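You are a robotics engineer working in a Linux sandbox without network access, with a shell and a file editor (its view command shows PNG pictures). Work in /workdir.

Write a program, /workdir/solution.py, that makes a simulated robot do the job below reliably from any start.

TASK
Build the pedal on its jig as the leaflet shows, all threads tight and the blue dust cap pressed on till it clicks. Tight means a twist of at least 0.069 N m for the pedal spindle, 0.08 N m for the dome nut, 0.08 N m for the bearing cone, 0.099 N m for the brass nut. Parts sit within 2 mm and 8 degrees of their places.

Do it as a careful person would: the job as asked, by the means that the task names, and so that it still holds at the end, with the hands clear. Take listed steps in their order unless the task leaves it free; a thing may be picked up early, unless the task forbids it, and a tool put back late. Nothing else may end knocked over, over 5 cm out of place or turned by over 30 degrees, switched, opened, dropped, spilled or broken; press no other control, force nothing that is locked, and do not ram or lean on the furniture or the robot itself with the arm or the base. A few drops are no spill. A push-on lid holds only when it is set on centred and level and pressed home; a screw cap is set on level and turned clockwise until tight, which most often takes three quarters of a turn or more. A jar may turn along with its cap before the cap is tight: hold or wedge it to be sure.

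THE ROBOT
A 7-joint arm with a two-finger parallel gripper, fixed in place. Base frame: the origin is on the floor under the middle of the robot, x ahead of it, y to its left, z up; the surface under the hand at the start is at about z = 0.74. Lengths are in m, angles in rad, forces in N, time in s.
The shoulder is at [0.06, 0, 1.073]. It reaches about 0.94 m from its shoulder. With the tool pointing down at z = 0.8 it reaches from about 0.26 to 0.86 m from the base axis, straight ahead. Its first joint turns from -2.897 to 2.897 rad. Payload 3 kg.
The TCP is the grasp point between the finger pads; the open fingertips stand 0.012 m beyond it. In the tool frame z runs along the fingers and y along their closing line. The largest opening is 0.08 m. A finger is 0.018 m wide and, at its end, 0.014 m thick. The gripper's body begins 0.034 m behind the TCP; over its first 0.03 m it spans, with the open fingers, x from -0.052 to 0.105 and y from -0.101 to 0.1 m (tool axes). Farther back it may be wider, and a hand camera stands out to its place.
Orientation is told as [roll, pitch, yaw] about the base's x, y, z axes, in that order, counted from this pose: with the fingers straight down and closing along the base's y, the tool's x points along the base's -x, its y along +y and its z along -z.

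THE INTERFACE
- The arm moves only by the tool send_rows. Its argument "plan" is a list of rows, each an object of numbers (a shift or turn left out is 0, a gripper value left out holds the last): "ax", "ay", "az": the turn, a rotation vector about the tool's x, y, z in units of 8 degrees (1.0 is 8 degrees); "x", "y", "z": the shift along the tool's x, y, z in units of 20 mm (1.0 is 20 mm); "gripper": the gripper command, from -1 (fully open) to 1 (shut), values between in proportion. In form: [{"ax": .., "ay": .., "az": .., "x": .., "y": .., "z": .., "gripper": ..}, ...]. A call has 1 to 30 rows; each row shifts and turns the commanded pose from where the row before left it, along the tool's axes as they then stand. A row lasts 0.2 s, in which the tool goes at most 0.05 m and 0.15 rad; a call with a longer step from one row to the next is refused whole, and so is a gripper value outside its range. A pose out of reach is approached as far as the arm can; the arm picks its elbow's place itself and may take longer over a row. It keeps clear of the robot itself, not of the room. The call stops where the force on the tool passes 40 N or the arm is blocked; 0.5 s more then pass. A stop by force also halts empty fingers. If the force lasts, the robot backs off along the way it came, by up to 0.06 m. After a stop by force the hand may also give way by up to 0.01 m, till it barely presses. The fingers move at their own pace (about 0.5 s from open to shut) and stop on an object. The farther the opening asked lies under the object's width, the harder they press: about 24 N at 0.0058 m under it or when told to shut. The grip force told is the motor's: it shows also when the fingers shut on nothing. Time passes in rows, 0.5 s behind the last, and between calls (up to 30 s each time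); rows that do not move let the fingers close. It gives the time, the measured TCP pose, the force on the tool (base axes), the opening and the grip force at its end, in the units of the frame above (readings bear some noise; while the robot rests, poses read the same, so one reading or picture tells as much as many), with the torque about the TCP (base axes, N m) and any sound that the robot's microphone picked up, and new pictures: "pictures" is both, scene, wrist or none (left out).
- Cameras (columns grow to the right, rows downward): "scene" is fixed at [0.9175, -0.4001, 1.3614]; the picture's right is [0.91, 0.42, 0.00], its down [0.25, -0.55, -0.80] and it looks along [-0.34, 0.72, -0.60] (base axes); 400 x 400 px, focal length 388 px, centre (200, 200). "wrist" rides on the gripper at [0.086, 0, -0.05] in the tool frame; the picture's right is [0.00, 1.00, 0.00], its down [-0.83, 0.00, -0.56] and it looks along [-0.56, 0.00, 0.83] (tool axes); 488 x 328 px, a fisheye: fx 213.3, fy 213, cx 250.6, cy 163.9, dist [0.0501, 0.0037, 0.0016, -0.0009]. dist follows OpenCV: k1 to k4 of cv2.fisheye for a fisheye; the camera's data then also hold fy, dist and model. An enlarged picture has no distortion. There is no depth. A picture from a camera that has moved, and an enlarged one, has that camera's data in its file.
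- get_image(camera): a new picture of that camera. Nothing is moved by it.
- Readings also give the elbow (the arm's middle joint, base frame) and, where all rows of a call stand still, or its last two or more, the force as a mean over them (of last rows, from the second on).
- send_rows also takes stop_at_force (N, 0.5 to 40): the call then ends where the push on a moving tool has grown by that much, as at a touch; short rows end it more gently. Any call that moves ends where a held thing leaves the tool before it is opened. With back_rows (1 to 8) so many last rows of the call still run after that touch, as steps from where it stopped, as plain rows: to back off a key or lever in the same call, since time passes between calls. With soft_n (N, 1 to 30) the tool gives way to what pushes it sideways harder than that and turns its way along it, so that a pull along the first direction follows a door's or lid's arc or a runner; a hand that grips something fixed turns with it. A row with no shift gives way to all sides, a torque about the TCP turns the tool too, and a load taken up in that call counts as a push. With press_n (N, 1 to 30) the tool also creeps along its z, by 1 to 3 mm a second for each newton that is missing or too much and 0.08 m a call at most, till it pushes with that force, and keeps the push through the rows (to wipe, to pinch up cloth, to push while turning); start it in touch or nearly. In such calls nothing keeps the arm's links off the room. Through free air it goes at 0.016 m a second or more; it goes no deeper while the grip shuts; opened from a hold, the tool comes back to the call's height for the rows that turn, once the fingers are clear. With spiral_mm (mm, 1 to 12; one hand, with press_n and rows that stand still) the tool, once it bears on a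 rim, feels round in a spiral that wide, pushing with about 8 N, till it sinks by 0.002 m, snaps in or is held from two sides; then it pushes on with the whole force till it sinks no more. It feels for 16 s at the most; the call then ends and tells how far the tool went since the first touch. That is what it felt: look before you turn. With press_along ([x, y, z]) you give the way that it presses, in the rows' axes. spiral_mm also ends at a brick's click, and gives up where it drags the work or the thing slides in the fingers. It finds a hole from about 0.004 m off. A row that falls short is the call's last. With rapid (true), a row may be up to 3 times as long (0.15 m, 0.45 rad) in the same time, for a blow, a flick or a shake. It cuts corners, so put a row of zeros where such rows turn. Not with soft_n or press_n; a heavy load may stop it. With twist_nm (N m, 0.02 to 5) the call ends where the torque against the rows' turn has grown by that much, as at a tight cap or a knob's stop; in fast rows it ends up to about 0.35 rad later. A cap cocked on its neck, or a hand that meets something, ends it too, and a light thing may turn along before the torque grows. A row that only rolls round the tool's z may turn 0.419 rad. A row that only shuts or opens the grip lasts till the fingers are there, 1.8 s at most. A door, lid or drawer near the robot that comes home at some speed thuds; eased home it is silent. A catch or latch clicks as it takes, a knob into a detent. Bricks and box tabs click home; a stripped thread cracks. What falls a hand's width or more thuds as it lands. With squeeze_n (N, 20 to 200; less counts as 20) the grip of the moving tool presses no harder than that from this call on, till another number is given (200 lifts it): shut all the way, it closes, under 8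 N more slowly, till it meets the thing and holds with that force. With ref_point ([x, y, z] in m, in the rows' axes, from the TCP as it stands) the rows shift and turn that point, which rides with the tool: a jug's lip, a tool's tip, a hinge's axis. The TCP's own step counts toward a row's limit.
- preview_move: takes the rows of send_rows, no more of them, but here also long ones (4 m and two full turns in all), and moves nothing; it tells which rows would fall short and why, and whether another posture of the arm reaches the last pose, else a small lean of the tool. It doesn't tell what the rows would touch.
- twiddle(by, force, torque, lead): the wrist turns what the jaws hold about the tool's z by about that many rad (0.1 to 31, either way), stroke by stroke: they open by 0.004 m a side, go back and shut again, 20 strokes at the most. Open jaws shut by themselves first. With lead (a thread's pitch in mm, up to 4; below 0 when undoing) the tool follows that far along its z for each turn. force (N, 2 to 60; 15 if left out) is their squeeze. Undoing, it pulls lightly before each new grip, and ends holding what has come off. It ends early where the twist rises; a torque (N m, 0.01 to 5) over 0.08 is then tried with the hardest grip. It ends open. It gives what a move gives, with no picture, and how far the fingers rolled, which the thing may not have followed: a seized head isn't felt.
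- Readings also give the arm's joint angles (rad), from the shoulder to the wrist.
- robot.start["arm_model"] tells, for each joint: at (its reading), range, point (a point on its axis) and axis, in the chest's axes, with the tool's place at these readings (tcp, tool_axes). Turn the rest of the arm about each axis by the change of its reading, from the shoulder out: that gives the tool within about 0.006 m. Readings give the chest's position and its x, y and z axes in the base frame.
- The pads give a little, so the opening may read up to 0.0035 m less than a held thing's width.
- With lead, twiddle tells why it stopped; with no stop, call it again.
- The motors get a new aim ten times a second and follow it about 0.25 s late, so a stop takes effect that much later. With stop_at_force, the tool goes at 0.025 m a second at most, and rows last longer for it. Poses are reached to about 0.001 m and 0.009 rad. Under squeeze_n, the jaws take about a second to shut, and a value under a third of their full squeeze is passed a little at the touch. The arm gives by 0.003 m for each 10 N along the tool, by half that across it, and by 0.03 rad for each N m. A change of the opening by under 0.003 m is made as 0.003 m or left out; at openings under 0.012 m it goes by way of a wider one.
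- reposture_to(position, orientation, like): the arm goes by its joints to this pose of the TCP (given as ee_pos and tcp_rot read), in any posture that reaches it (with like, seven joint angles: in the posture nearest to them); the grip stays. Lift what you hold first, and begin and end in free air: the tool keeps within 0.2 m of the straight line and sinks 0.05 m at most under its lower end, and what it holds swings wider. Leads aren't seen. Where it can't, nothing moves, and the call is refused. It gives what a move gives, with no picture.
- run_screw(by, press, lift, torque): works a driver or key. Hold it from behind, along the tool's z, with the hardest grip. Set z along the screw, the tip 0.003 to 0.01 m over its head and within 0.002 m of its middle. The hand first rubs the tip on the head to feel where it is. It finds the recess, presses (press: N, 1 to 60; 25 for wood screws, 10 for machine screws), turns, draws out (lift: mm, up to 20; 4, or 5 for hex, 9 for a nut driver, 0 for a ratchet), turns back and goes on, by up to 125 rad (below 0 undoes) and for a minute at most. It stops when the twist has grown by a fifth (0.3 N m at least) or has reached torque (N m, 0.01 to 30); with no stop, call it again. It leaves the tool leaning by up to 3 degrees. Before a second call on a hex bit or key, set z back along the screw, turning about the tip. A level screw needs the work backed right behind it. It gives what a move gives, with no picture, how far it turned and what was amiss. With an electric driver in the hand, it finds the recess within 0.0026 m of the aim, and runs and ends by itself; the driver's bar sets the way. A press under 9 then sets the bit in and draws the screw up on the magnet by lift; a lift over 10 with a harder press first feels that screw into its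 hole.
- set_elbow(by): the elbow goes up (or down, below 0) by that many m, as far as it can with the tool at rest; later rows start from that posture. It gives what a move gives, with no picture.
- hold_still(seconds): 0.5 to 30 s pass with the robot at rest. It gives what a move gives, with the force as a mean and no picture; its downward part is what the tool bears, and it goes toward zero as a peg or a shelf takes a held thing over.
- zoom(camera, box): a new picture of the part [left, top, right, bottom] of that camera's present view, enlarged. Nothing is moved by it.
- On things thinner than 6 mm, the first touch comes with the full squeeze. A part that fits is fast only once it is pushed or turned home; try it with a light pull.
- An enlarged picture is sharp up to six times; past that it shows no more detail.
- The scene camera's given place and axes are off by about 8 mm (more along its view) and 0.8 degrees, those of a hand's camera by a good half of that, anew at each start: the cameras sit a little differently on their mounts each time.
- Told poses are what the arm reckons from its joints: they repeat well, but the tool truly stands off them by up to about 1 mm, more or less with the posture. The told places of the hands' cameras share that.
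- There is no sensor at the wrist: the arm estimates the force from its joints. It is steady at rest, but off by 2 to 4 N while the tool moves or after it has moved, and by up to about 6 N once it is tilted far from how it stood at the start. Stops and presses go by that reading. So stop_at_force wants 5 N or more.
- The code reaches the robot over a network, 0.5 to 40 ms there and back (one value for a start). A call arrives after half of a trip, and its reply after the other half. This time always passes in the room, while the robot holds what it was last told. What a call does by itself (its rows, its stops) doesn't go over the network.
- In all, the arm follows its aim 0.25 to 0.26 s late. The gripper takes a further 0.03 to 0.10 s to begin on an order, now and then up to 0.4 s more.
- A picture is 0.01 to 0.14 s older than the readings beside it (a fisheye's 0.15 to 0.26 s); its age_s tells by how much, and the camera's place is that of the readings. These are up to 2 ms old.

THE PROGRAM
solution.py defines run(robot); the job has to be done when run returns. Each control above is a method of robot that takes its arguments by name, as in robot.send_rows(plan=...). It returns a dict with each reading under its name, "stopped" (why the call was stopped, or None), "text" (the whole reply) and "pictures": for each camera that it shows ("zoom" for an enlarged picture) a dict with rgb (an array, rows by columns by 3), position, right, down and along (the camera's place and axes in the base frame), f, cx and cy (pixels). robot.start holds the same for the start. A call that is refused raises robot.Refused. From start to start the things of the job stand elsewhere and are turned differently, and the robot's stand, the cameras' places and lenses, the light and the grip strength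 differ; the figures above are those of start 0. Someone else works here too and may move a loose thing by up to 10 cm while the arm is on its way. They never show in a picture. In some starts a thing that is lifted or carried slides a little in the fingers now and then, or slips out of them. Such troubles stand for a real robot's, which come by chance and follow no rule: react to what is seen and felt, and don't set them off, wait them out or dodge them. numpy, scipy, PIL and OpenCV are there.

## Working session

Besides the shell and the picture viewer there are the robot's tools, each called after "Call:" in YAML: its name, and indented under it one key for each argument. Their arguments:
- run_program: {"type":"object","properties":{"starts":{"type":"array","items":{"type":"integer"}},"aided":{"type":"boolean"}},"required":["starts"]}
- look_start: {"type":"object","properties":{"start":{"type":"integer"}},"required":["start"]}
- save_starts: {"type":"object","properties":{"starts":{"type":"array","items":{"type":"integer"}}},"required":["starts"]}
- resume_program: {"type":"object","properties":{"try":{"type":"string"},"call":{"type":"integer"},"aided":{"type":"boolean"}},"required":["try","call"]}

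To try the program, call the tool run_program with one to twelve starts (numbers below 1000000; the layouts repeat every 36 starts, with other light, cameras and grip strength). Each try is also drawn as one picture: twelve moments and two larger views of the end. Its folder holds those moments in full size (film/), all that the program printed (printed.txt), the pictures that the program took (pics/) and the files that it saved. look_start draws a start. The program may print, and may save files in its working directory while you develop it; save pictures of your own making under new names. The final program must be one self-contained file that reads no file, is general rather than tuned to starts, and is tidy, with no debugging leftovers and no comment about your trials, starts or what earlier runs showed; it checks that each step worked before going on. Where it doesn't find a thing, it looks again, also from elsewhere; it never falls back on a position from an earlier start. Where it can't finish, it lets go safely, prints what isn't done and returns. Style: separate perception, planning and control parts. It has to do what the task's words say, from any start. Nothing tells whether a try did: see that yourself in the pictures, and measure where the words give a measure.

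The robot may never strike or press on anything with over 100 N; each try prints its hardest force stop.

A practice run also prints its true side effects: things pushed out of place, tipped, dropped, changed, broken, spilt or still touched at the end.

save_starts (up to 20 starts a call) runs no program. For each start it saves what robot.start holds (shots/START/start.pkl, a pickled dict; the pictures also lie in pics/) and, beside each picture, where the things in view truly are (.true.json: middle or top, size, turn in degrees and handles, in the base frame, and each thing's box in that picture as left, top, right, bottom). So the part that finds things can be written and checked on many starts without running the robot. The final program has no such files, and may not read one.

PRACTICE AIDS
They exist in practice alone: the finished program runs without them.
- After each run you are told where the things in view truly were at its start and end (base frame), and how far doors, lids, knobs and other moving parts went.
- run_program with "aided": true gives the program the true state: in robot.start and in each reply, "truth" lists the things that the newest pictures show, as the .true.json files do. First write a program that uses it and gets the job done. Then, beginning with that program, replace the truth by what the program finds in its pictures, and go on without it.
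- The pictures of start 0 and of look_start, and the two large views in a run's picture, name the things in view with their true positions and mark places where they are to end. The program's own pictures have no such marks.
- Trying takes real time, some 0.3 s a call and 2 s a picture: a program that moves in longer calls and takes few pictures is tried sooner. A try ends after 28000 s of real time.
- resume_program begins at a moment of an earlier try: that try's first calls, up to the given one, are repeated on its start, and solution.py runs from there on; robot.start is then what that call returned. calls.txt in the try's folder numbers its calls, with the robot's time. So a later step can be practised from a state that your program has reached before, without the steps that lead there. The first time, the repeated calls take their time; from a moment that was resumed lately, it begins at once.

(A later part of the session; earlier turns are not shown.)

```bash
cd /workdir && wc -l src/*.py && ls runs | tail -30
```

```text
   110 src/00_geometry.py
   182 src/10_shape.py
   151 src/12_models.py
   114 src/14_kinds.py
    63 src/16_steps.py
   158 src/20_world.py
   176 src/30_view.py
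   241 src/32_fit.py
   148 src/34_search.py
   170 src/36_bench.py
   108 src/38_close.py
   110 src/40_kin.py
   147 src/42_space.py
   498 src/44_grasp.py
   144 src/60_arm.py
   107 src/62_hand.py
   207 src/64_scout.py
   320 src/66_build.py
  3154 total
040_start267
040_start268
040_start269
040_start270
040_start271
041_start20
041_start21
041_start22
041_start23
041_start24
041_start25
041_start26
041_start27
041_start28
041_start29
041_start30
041_start31
043_start61
044_start254
044_start262
044_start264
044_start267
044_start268
044_start269
044_start32
044_start33
044_start34
044_start35
044_start56
044_start60
```

```bash
cd /workdir && cat src/30_view.py src/36_bench.py
```

```text
# ----------------------------------------------------------------------------------------------
# Perception
# ----------------------------------------------------------------------------------------------


class View:
    """A picture with its camera. Pixel (0, 0) is the top left corner of the first pixel."""

    def __init__(self, picture):
        self.rgb = np.ascontiguousarray(picture['rgb'])
        self.size = np.array(self.rgb.shape[1::-1])
        axes = np.array([picture['right'], picture['down'], picture['along']], float).T
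        self.told = Pose(picture['position'], Rotation.from_matrix(axes).as_matrix())
        self.pose = self.told
        self.swivel = Pose()    # from the real camera to this picture's
        self.f = np.array([picture['f'], picture.get('fy', picture['f'])], float)
        self.c = np.array([picture['cx'], picture['cy']], float)
        self.dist = np.array(picture['dist'], float) if picture.get('model') == 'fisheye' else None
        self.hand = []          # the hand's shapes and their poses in the camera's frame

    def _bent(self, angle):
        return angle * (1 + sum(k * angle ** (2 * i + 2) for i, k in enumerate(self.dist)))

    def project(self, points, pose=None):
        pose = pose or self.pose
        q = (points - pose.p) @ pose.R
        if self.dist is None:
            return q[..., :2] / np.maximum(q[..., 2:], 1e-4) * self.f + self.c
        r = np.maximum(np.linalg.norm(q[..., :2], axis=-1, keepdims=True), 1e-9)
        return q[..., :2] / r * self._bent(np.arctan2(r, q[..., 2:])) * self.f + self.c

    def rays(self, pixels):
        q = (np.asarray(pixels, float) - self.c) / self.f
        r = np.maximum(np.linalg.norm(q, axis=-1, keepdims=True), 1e-9)
        angles = np.linspace(0, 1.5, 300)
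        angle = np.arctan(r) if self.dist is None else np.interp(r, self._bent(angles), angles)
        return np.concatenate([q / r * np.sin(angle), np.cos(angle)], -1) @ self.pose.R.T

    def on_level(self, pixels, z):
        rays = self.rays(pixels)
        return self.pose.p + rays * (z - self.pose.p[2]) / np.minimum(rays[..., 2:], -1e-3)

    def inside(self, pixels, margin=2):
        return ((pixels > margin) & (pixels < self.size - margin)).all(-1)

    def scale(self, point):
        """Pixels per metre at a point."""
        way = point - self.pose.p
        return self.f[0] / (np.linalg.norm(way) if self.dist is not None else max(way @ self.pose.R[:, 2], 0.02))

    def tone(self):
        """Brightness and two colour differences on a logarithmic scale; the latter fade in the grainy darks."""
        smooth = cv2.GaussianBlur(self.rgb.astype(np.float32), (0, 0), 0.7)
        r, g, b = cv2.split(1.3 * cv2.log(smooth + 70))
        return cv2.merge([cv2.log(smooth + 14).mean(2), r - b, 1.2 * (g - (r + b) / 2)])

    def colours(self):
        """The colour class of each pixel, judged against the bench's wood."""
        r, g, b = cv2.split(cv2.log(cv2.GaussianBlur(self.rgb.astype(np.float32), (0, 0), 1.0) + 6))
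        light, red, blue = (r + g + b) / 3, r - g, b - g
        probes = np.stack([light[::5, ::5], red[::5, ::5], blue[::5, ::5]], -1).reshape(-1, 3)
        wood = probes[(probes[:, 1] > 0.08) & (probes[:, 2] < -0.15) & (probes[:, 2] > -0.6)]
        if len(wood) > 0.05 * len(probes):
            wood = np.median(wood[wood[:, 0] <= np.percentile(wood[:, 0], 60)], 0)
        else:
            wood = np.median(probes[:, 0]), 0.25, -0.3
        light, red, blue = light - wood[0], red - wood[1], blue - wood[2]
        classes = np.full(light.shape, WOOD, np.uint8)
        grey = blue - red > 0.27
        for colour, where in ((BOARD, (light > 0.1) & (red < -0.03)), (METAL, grey),
                              (BLACK, (light < -0.95) | grey & (light < -0.45)), (TEAL, red < -0.35),
                              (BLUE, blue > 0.48), (BRASS, blue < -0.17), (AMBER, (blue < -0.25) & (red > 0.13)),
                              (RED, red + blue > 0.3), (UNSEEN, self.rgb.max(2) == 0)):
            classes[where] = colour
        return classes

    def busy(self):
        """Where the picture has sharper edges than wood has."""
        slope = sum(cv2.Sobel(self.tone, cv2.CV_32F, *order) ** 2 for order in ((1, 0), (0, 1))).sum(2)
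        seen = cv2.erode(np.uint8(self.colours != UNSEEN), np.ones((15, 15), np.uint8)) > 0
        return seen & (slope > (8 * 0.045) ** 2)

    def crop(self, points, margin, pixel=0.0):
        """The part around the points, with pixels no finer than `pixel`; None if they are out of view."""
        points = np.atleast_2d(points)
        scale, pixels = self.scale(points.mean(0)), self.project(points)
        low = np.maximum(pixels.min(0) - margin * scale, 0).astype(int)
        high = np.minimum(pixels.max(0) + margin * scale, self.size).astype(int)
        size = ((high - low) / max(1, pixel * scale)).astype(int)
        if (size < 12).any():
            return None
        window, part = np.s_[low[1]:high[1], low[0]:high[0]], copy.copy(self)
        part.__dict__.pop('tone', None)
        part.rgb = cv2.resize(self.rgb[window], tuple(size), interpolation=cv2.INTER_AREA)
        part.colours = cv2.resize(self.colours[window], tuple(size), interpolation=cv2.INTER_NEAREST_EXACT)
        part.size, part.f, part.c = size, self.f * size / (high - low), (self.c - low) * size / (high - low)
        return part

    def colour_at(self, points):
        pixels = self.project(points)
        column, row = np.moveaxis(np.clip(pixels, 0, self.size - 1).astype(int), -1, 0)
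        ahead = (points - self.pose.p) @ self.pose.R[:, 2] > 0
        return np.where(self.inside(pixels) & ahead, self.colours[row, column], UNSEEN)

    def covered(self, solids, grow):
        """The pixels that the convex solids (arrays of corners) cover, widened by `grow` pixels."""
        mask = np.zeros(self.rgb.shape[:2], np.uint8)
        for corners in solids:
            pixels = np.clip(self.project(corners), -1e4, 1e4).astype(np.int32)
            cv2.fillConvexPoly(mask, cv2.convexHull(pixels), 1)
        return cv2.dilate(mask, np.ones((2 * grow + 1,) * 2, np.uint8)) > 0

    def hidden(self, points, others=()):
        """Which of the points the hand or the other (shape, pose) pairs hide."""
        return hidden_from(self.pose.p, points, [(s, self.pose @ p) for s, p in self.hand] + list(others))


def hidden_from(eye, points, bodies):
    """Which of the points the (shape, pose) pairs hide from an eye."""
    hidden, rays = np.zeros(len(points), bool), unit(points - eye)
    for shape, pose in bodies:
        to_centre = pose(shape.centre) - eye
        near = ~hidden & (to_centre @ to_centre - (rays @ to_centre) ** 2 < (shape.radius + MM) ** 2)
        if near.any():
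            back = pose.inv()
            hidden[near] = shape.hides(back(points[near]), back(eye))
    return hidden


def sample(image, pixels):
    pixels = (pixels - 0.5).astype(np.float32)
    return cv2.remap(image, pixels[..., 0], pixels[..., 1], cv2.INTER_LINEAR, borderMode=cv2.BORDER_REPLICATE)


def visible_contour(view, shape, pose, others=(), most=500):
    """Points and tangents (shape's frame) of the shape's edges that show in the view."""
    eye = pose.inv()(view.pose.p)
    points, tangents = shape.contour(eye)
    keep = np.flatnonzero(view.inside(view.project(pose(points))))
    keep = keep[::1 + len(keep) // (2 * most)]
    keep = keep[~shape.hides(points[keep], eye)]
    keep = keep[~view.hidden(pose(points[keep]), others)]
    return points[keep], tangents[keep]


def image_normals(view, points, tangents):
    pixels = view.project(points)
    run = unit(view.project(points + 1e-4 * tangents) - pixels)
    return pixels, np.stack([-run[:, 1], run[:, 0]], 1)


def find_edges(view, pixels, normals, reach):
    """Offset along each normal to the best edge within `reach` pixels, and that edge's strength."""
    step = max(0.5, reach / 14)
    offsets = np.arange(-round(reach / step) - 3, round(reach / step) + 4) * step
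    lines = pixels[:, None] + offsets[None, :, None] * normals[:, None]
    run = np.stack([normals[:, 1], -normals[:, 0]], 1)[:, None]
    profile = sum(sample(view.tone, lines + k * run) for k in (-1.5, 0, 1.5)) / 3
    k = 2 if step < 0.8 else 1
    slope = np.linalg.norm(profile[:, 2 * k:] - profile[:, :-2 * k], axis=2)
    offsets = offsets[k:-k]
    mid, left, right = slope[:, 1:-1], slope[:, :-2], slope[:, 2:]
    merit = (mid >= left) * (mid > right) * np.sqrt(mid) * np.exp(-0.7 * (offsets[1:-1] / reach) ** 2)
    best = (np.arange(len(pixels)), merit.argmax(1))
    curve = np.minimum(left[best] - 2 * mid[best] + right[best], -1e-6)
    fine = np.clip(0.5 * (left[best] - right[best]) / curve, -0.5, 0.5)
    return offsets[1:-1][best[1]] + fine * step, mid[best] * (merit[best] > 0)


def edge_weight(strength):
    return np.clip((strength - 0.025) / 0.1, 0, 1)


class Chart:
    """The colours that some views show on the bench's plane."""

    CELL = 4 * MM

    def __init__(self, views, centre, half):
        line = np.arange(-half, half, self.CELL)
        self.points = centre + np.stack([*np.meshgrid(line, line), np.zeros((len(line),) * 2)], -1)
        self.seen = np.array([view.colour_at(self.points) for view in views])

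    def share(self, *colours):
        """For each cell, the share of its views that show one of the colours."""
        return np.float32(np.isin(self.seen, colours).sum(0) / np.maximum((self.seen != UNSEEN).sum(0), 1))

    def place(self, stencil, yaws, allowed=True):
        """The level pose in which a stencil fits best, and the fit (0 to 1).

        The stencil is a list of colours, each with the polygons (mm) that are to show them.
        """
        half = 2 + int(max(np.hypot(*q) for _, polygons in stencil for p in polygons for q in p) * MM / self.CELL)
        shares, found = [self.share(*colours) for colours, _ in stencil], []
        for yaw in yaws:
            fit = np.float32(allowed)
            for share, (_, polygons) in zip(shares, stencil):
                kernel = np.zeros((2 * half + 1,) * 2, np.float32)
                outlines = [np.array(p) @ rot(yaw * Z)[:2, :2].T * MM / self.CELL + half for p in polygons]
                cv2.fillPoly(kernel, [np.int32(16 * outline) for outline in outlines], 1, shift=4)
                fit = fit * cv2.filter2D(share, -1, kernel / kernel.sum(), borderType=cv2.BORDER_CONSTANT)
            found.append((fit.max(), upright(self.points[np.unravel_index(fit.argmax(), fit.shape)], yaw)))
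        return max(found, key=rating)

    def table(self):
        """The corners of the table's top, as far as it was seen."""
        wood = cv2.morphologyEx(np.uint8(self.share(WOOD, BOARD) > 0), cv2.MORPH_OPEN, np.ones((5, 5), np.uint8))
        _, labels, stats, _ = cv2.connectedComponentsWithStats(wood)
        points = self.points[labels == 1 + stats[1:, cv2.CC_STAT_AREA].argmax()]
        return points[ConvexHull(points[:, :2]).vertices]


def spot_jig(view, level):
    """Roughly where the view shows the jig's teal base with wood around it; None if it does not."""
    chart = Chart([view], np.array([0, 0, level + 0.01]), 1.0)
    stencil = [((TEAL,), [ngon(12, 45)]), ((WOOD, BOARD), [ngon(12, 75), ngon(12, 125)])]
    fit, pose = chart.place(stencil, [0], np.linalg.norm(chart.points[..., :2], axis=-1) < 0.95)
    return fit, pose.p - 0.01 * Z


def find_leaflet(chart, views):
    """The pose at which the leaflet's white lower edge meets the wood, or None."""
    stencil = [((WOOD, BOARD), [rect(-210, 210, -22, -6)]), ((METAL,), [rect(-200, 200, 4, 14)]),
               ((WOOD,), [rect(-240, -220, 0, 12)]), ((WOOD,), [rect(220, 240, 0, 12)])]
    fit, pose = chart.place(stencil, np.arange(0, 360, 4) * DEG)
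    if fit < 0.4:
        return None
    return fit_pose(LEAFLET.shape, pose, views, (10, 10, 0.2, 0.05, 0.05, 3), reaches=(10, 8, 6, 4, 3),
                    pivot=np.zeros(3))


def find_boards(world, views):
    """Places both boards; gives whether they showed clearly."""
    chart = Chart(views, world.jig.pose([0, 0, 0.01]), 0.5)
    stencil = [((BOARD,), [box(168, 228)]), ((WOOD, METAL, BLACK, TEAL), [box(184, 244), box(208, 268)])]
    allowed, outlines = np.ones(chart.points.shape[:2], bool), []
    for _ in world.boards:
        fit, pose = chart.place(stencil, np.arange(0, 180, 3) * DEG, allowed)
        if fit < 0.4:
            return False
        allowed &= np.linalg.norm(chart.points - pose.p, axis=-1) > 0.17
        pose = fit_pose(BLANK, pose.shifted(-0.01 * Z), views, (8, 8, 0.2, 0.05, 0.05, 4), reaches=(7, 5, 3, 2, 1.2))
        outlines.append([pose, pose.turned(math.pi * Z)])

    def merit(board, pose):
        if board.pose is not None:
            return -np.dot(board.pose.gap(pose), (10, 1))
        return sum(np.mean(view.colour_at(pose(part.home[1] + part.shape.core)) == part.kind.colour)
                   for part in world.parts if part.home[0] is board for view in views)

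    choices = [poses for order in (outlines, outlines[::-1]) for poses in itertools.product(*order)]
    for board, pose in zip(world.boards, max(choices, key=lambda poses: sum(map(merit, world.boards, poses)))):
        board.pose = pose
    return True


def find_fixtures(world, views):
    """Places the table, the leaflet and the boards; gives whether all of them showed."""
    chart = Chart(views, world.jig.pose.p, 0.56)
    world.table = chart.table()
    world.leaflet.pose = find_leaflet(chart, views) or world.leaflet.pose
    return find_boards(world, views) and world.leaflet.pose is not None


def blobs(world, view, mask, least):
    """The mask's patches on the table that no known thing explains: outlines (pixels) and areas (m^2)."""
    scale = view.scale(np.array([*view.pose.p[:2], world.level]))
    solids = [(view.pose @ pose)(shape.hull) for shape, pose in view.hand[1:]]
    for thing in world.known():
        pieces = list(map(thing.pose, thing.shape.corners))
        if thing.deck:
            base = pieces.pop(0)
            pieces += [base[[i, (i + 1) % 4, i + 4, (i + 1) % 4 + 4]] for i in range(4)]
        solids += pieces
    on_table = cv2.erode(np.uint8(view.covered([world.table], 0)), np.ones((5, 5), np.uint8))
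    mask = on_table * (mask & ~view.covered(solids, round(3 * MM * scale)))
    mask[view.covered([world.leaflet.pose(LEAFLET.shape.hull)], round(9 * MM * scale))] = 0
    for operation, size in ((cv2.MORPH_CLOSE, 3 * MM), (cv2.MORPH_OPEN, 2.5 * MM)):
        mask = cv2.morphologyEx(mask, operation, np.ones((int(size * scale) | 1,) * 2, np.uint8))
    outlines = cv2.findContours(mask, cv2.RETR_EXTERNAL, cv2.CHAIN_APPROX_NONE)[0]
    found = [(outline[:, 0] + 0.5, cv2.contourArea(outline) / scale ** 2) for outline in outlines]
    return [(outline, area) for outline, area in found if area > least]


def find_clutter(world, views):
    """Takes large unexplained patches for things that are in the hand's way."""
    world.clutter = []
    for view in views:
        for outline, _ in blobs(world, view, np.isin(view.colours, (BRASS, AMBER, RED)), 0.0025):
            corners = view.on_level(outline, world.level + 0.02)[:, :2] / MM
            corners = cv2.approxPolyDP(cv2.convexHull(np.float32(corners)), 4, True)[:, 0]
            if len(corners) > 2:
                shape = Shape(20).prism(corners.tolist(), 0, 50).done()
                world.clutter.append(Thing('clutter', Kind(shape, WOOD), Pose(world.level * Z)))


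def seek(part, world, views):
    """The likeness and pose of the best match for a part among the patches that nothing explains."""
    kind, radius = part.kind, part.shape.radius
    seeds = []
    for view in views:
        for penalty, mask in ((0, view.colours == kind.colour), (0.7, view.busy)):
            for outline, _ in blobs(world, view, mask, min(0.15 * radius ** 2, 60 * MM ** 2)):
                sight = view.rays((outline.min(0) + outline.max(0)) / 2)
                size = np.linalg.norm(np.ptp(view.on_level(outline, world.level + 0.01), axis=0)) / 2
                seeds.append((penalty + abs(math.log(size / radius)), view, sight, abs(size - radius)))
    best, tried = (0, None), []
    for _, view, sight, excess in sorted(seeds, key=rating):
        point = view.pose.p + sight * (world.level + 0.008 - view.pose.p[2]) / sight[2]
        if len(tried) < 10 and best[0] < SURE and all(np.linalg.norm(point - p) > 0.6 * radius for p in tried):
            tried.append(point)
            span = np.clip(excess + 0.2 * radius, 5 * MM, max(radius, 12 * MM))
            score, pose = search(kind, views, resting_poses(kind, view.pose.p, sight, world), span, world.bodies())
            exposed = max(np.mean(~view.hidden(pose(part.shape.core), world.bodies())) for view in views)
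            score *= min(1, exposed / 0.6) * 0.6 ** world.letdowns(part, pose)
            if score > best[0] and world.bears(part, pose) and not world.taken(part, pose):
                best = score, pose
    return best


def find_on_peg(world, part, views):
    """The likeness and pose of the best match for a part that stands on its peg."""
    guesses = [world.peg(part) @ Pose(R=R) for R in attitudes(part.kind, [Z])]
    return search(part.kind, views, guesses, 3 * MM, world.bodies([part]), level=True)


def find_parts(world, views, parts, least=LIKELY):
    """Looks for each part where it was, or on its peg, and then for the others all over the table."""
    for part in parts:
        last, part.pose = part.pose, None
        if last:
            score, pose = search(part.kind, views, [last], 3 * MM, world.bodies())
        else:
            score, pose = find_on_peg(world, part, views)
        if score * 0.8 ** world.letdowns(part, pose) > (LIKELY + least) / 2 and not world.taken(part, pose):
            part.pose = pose
    find_clutter(world, views)
    for part in sorted(parts, key=lambda part: -part.shape.radius):
        if part.pose is None:
            score, pose = seek(part, world, views)
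            part.pose = pose if score > least else None
```

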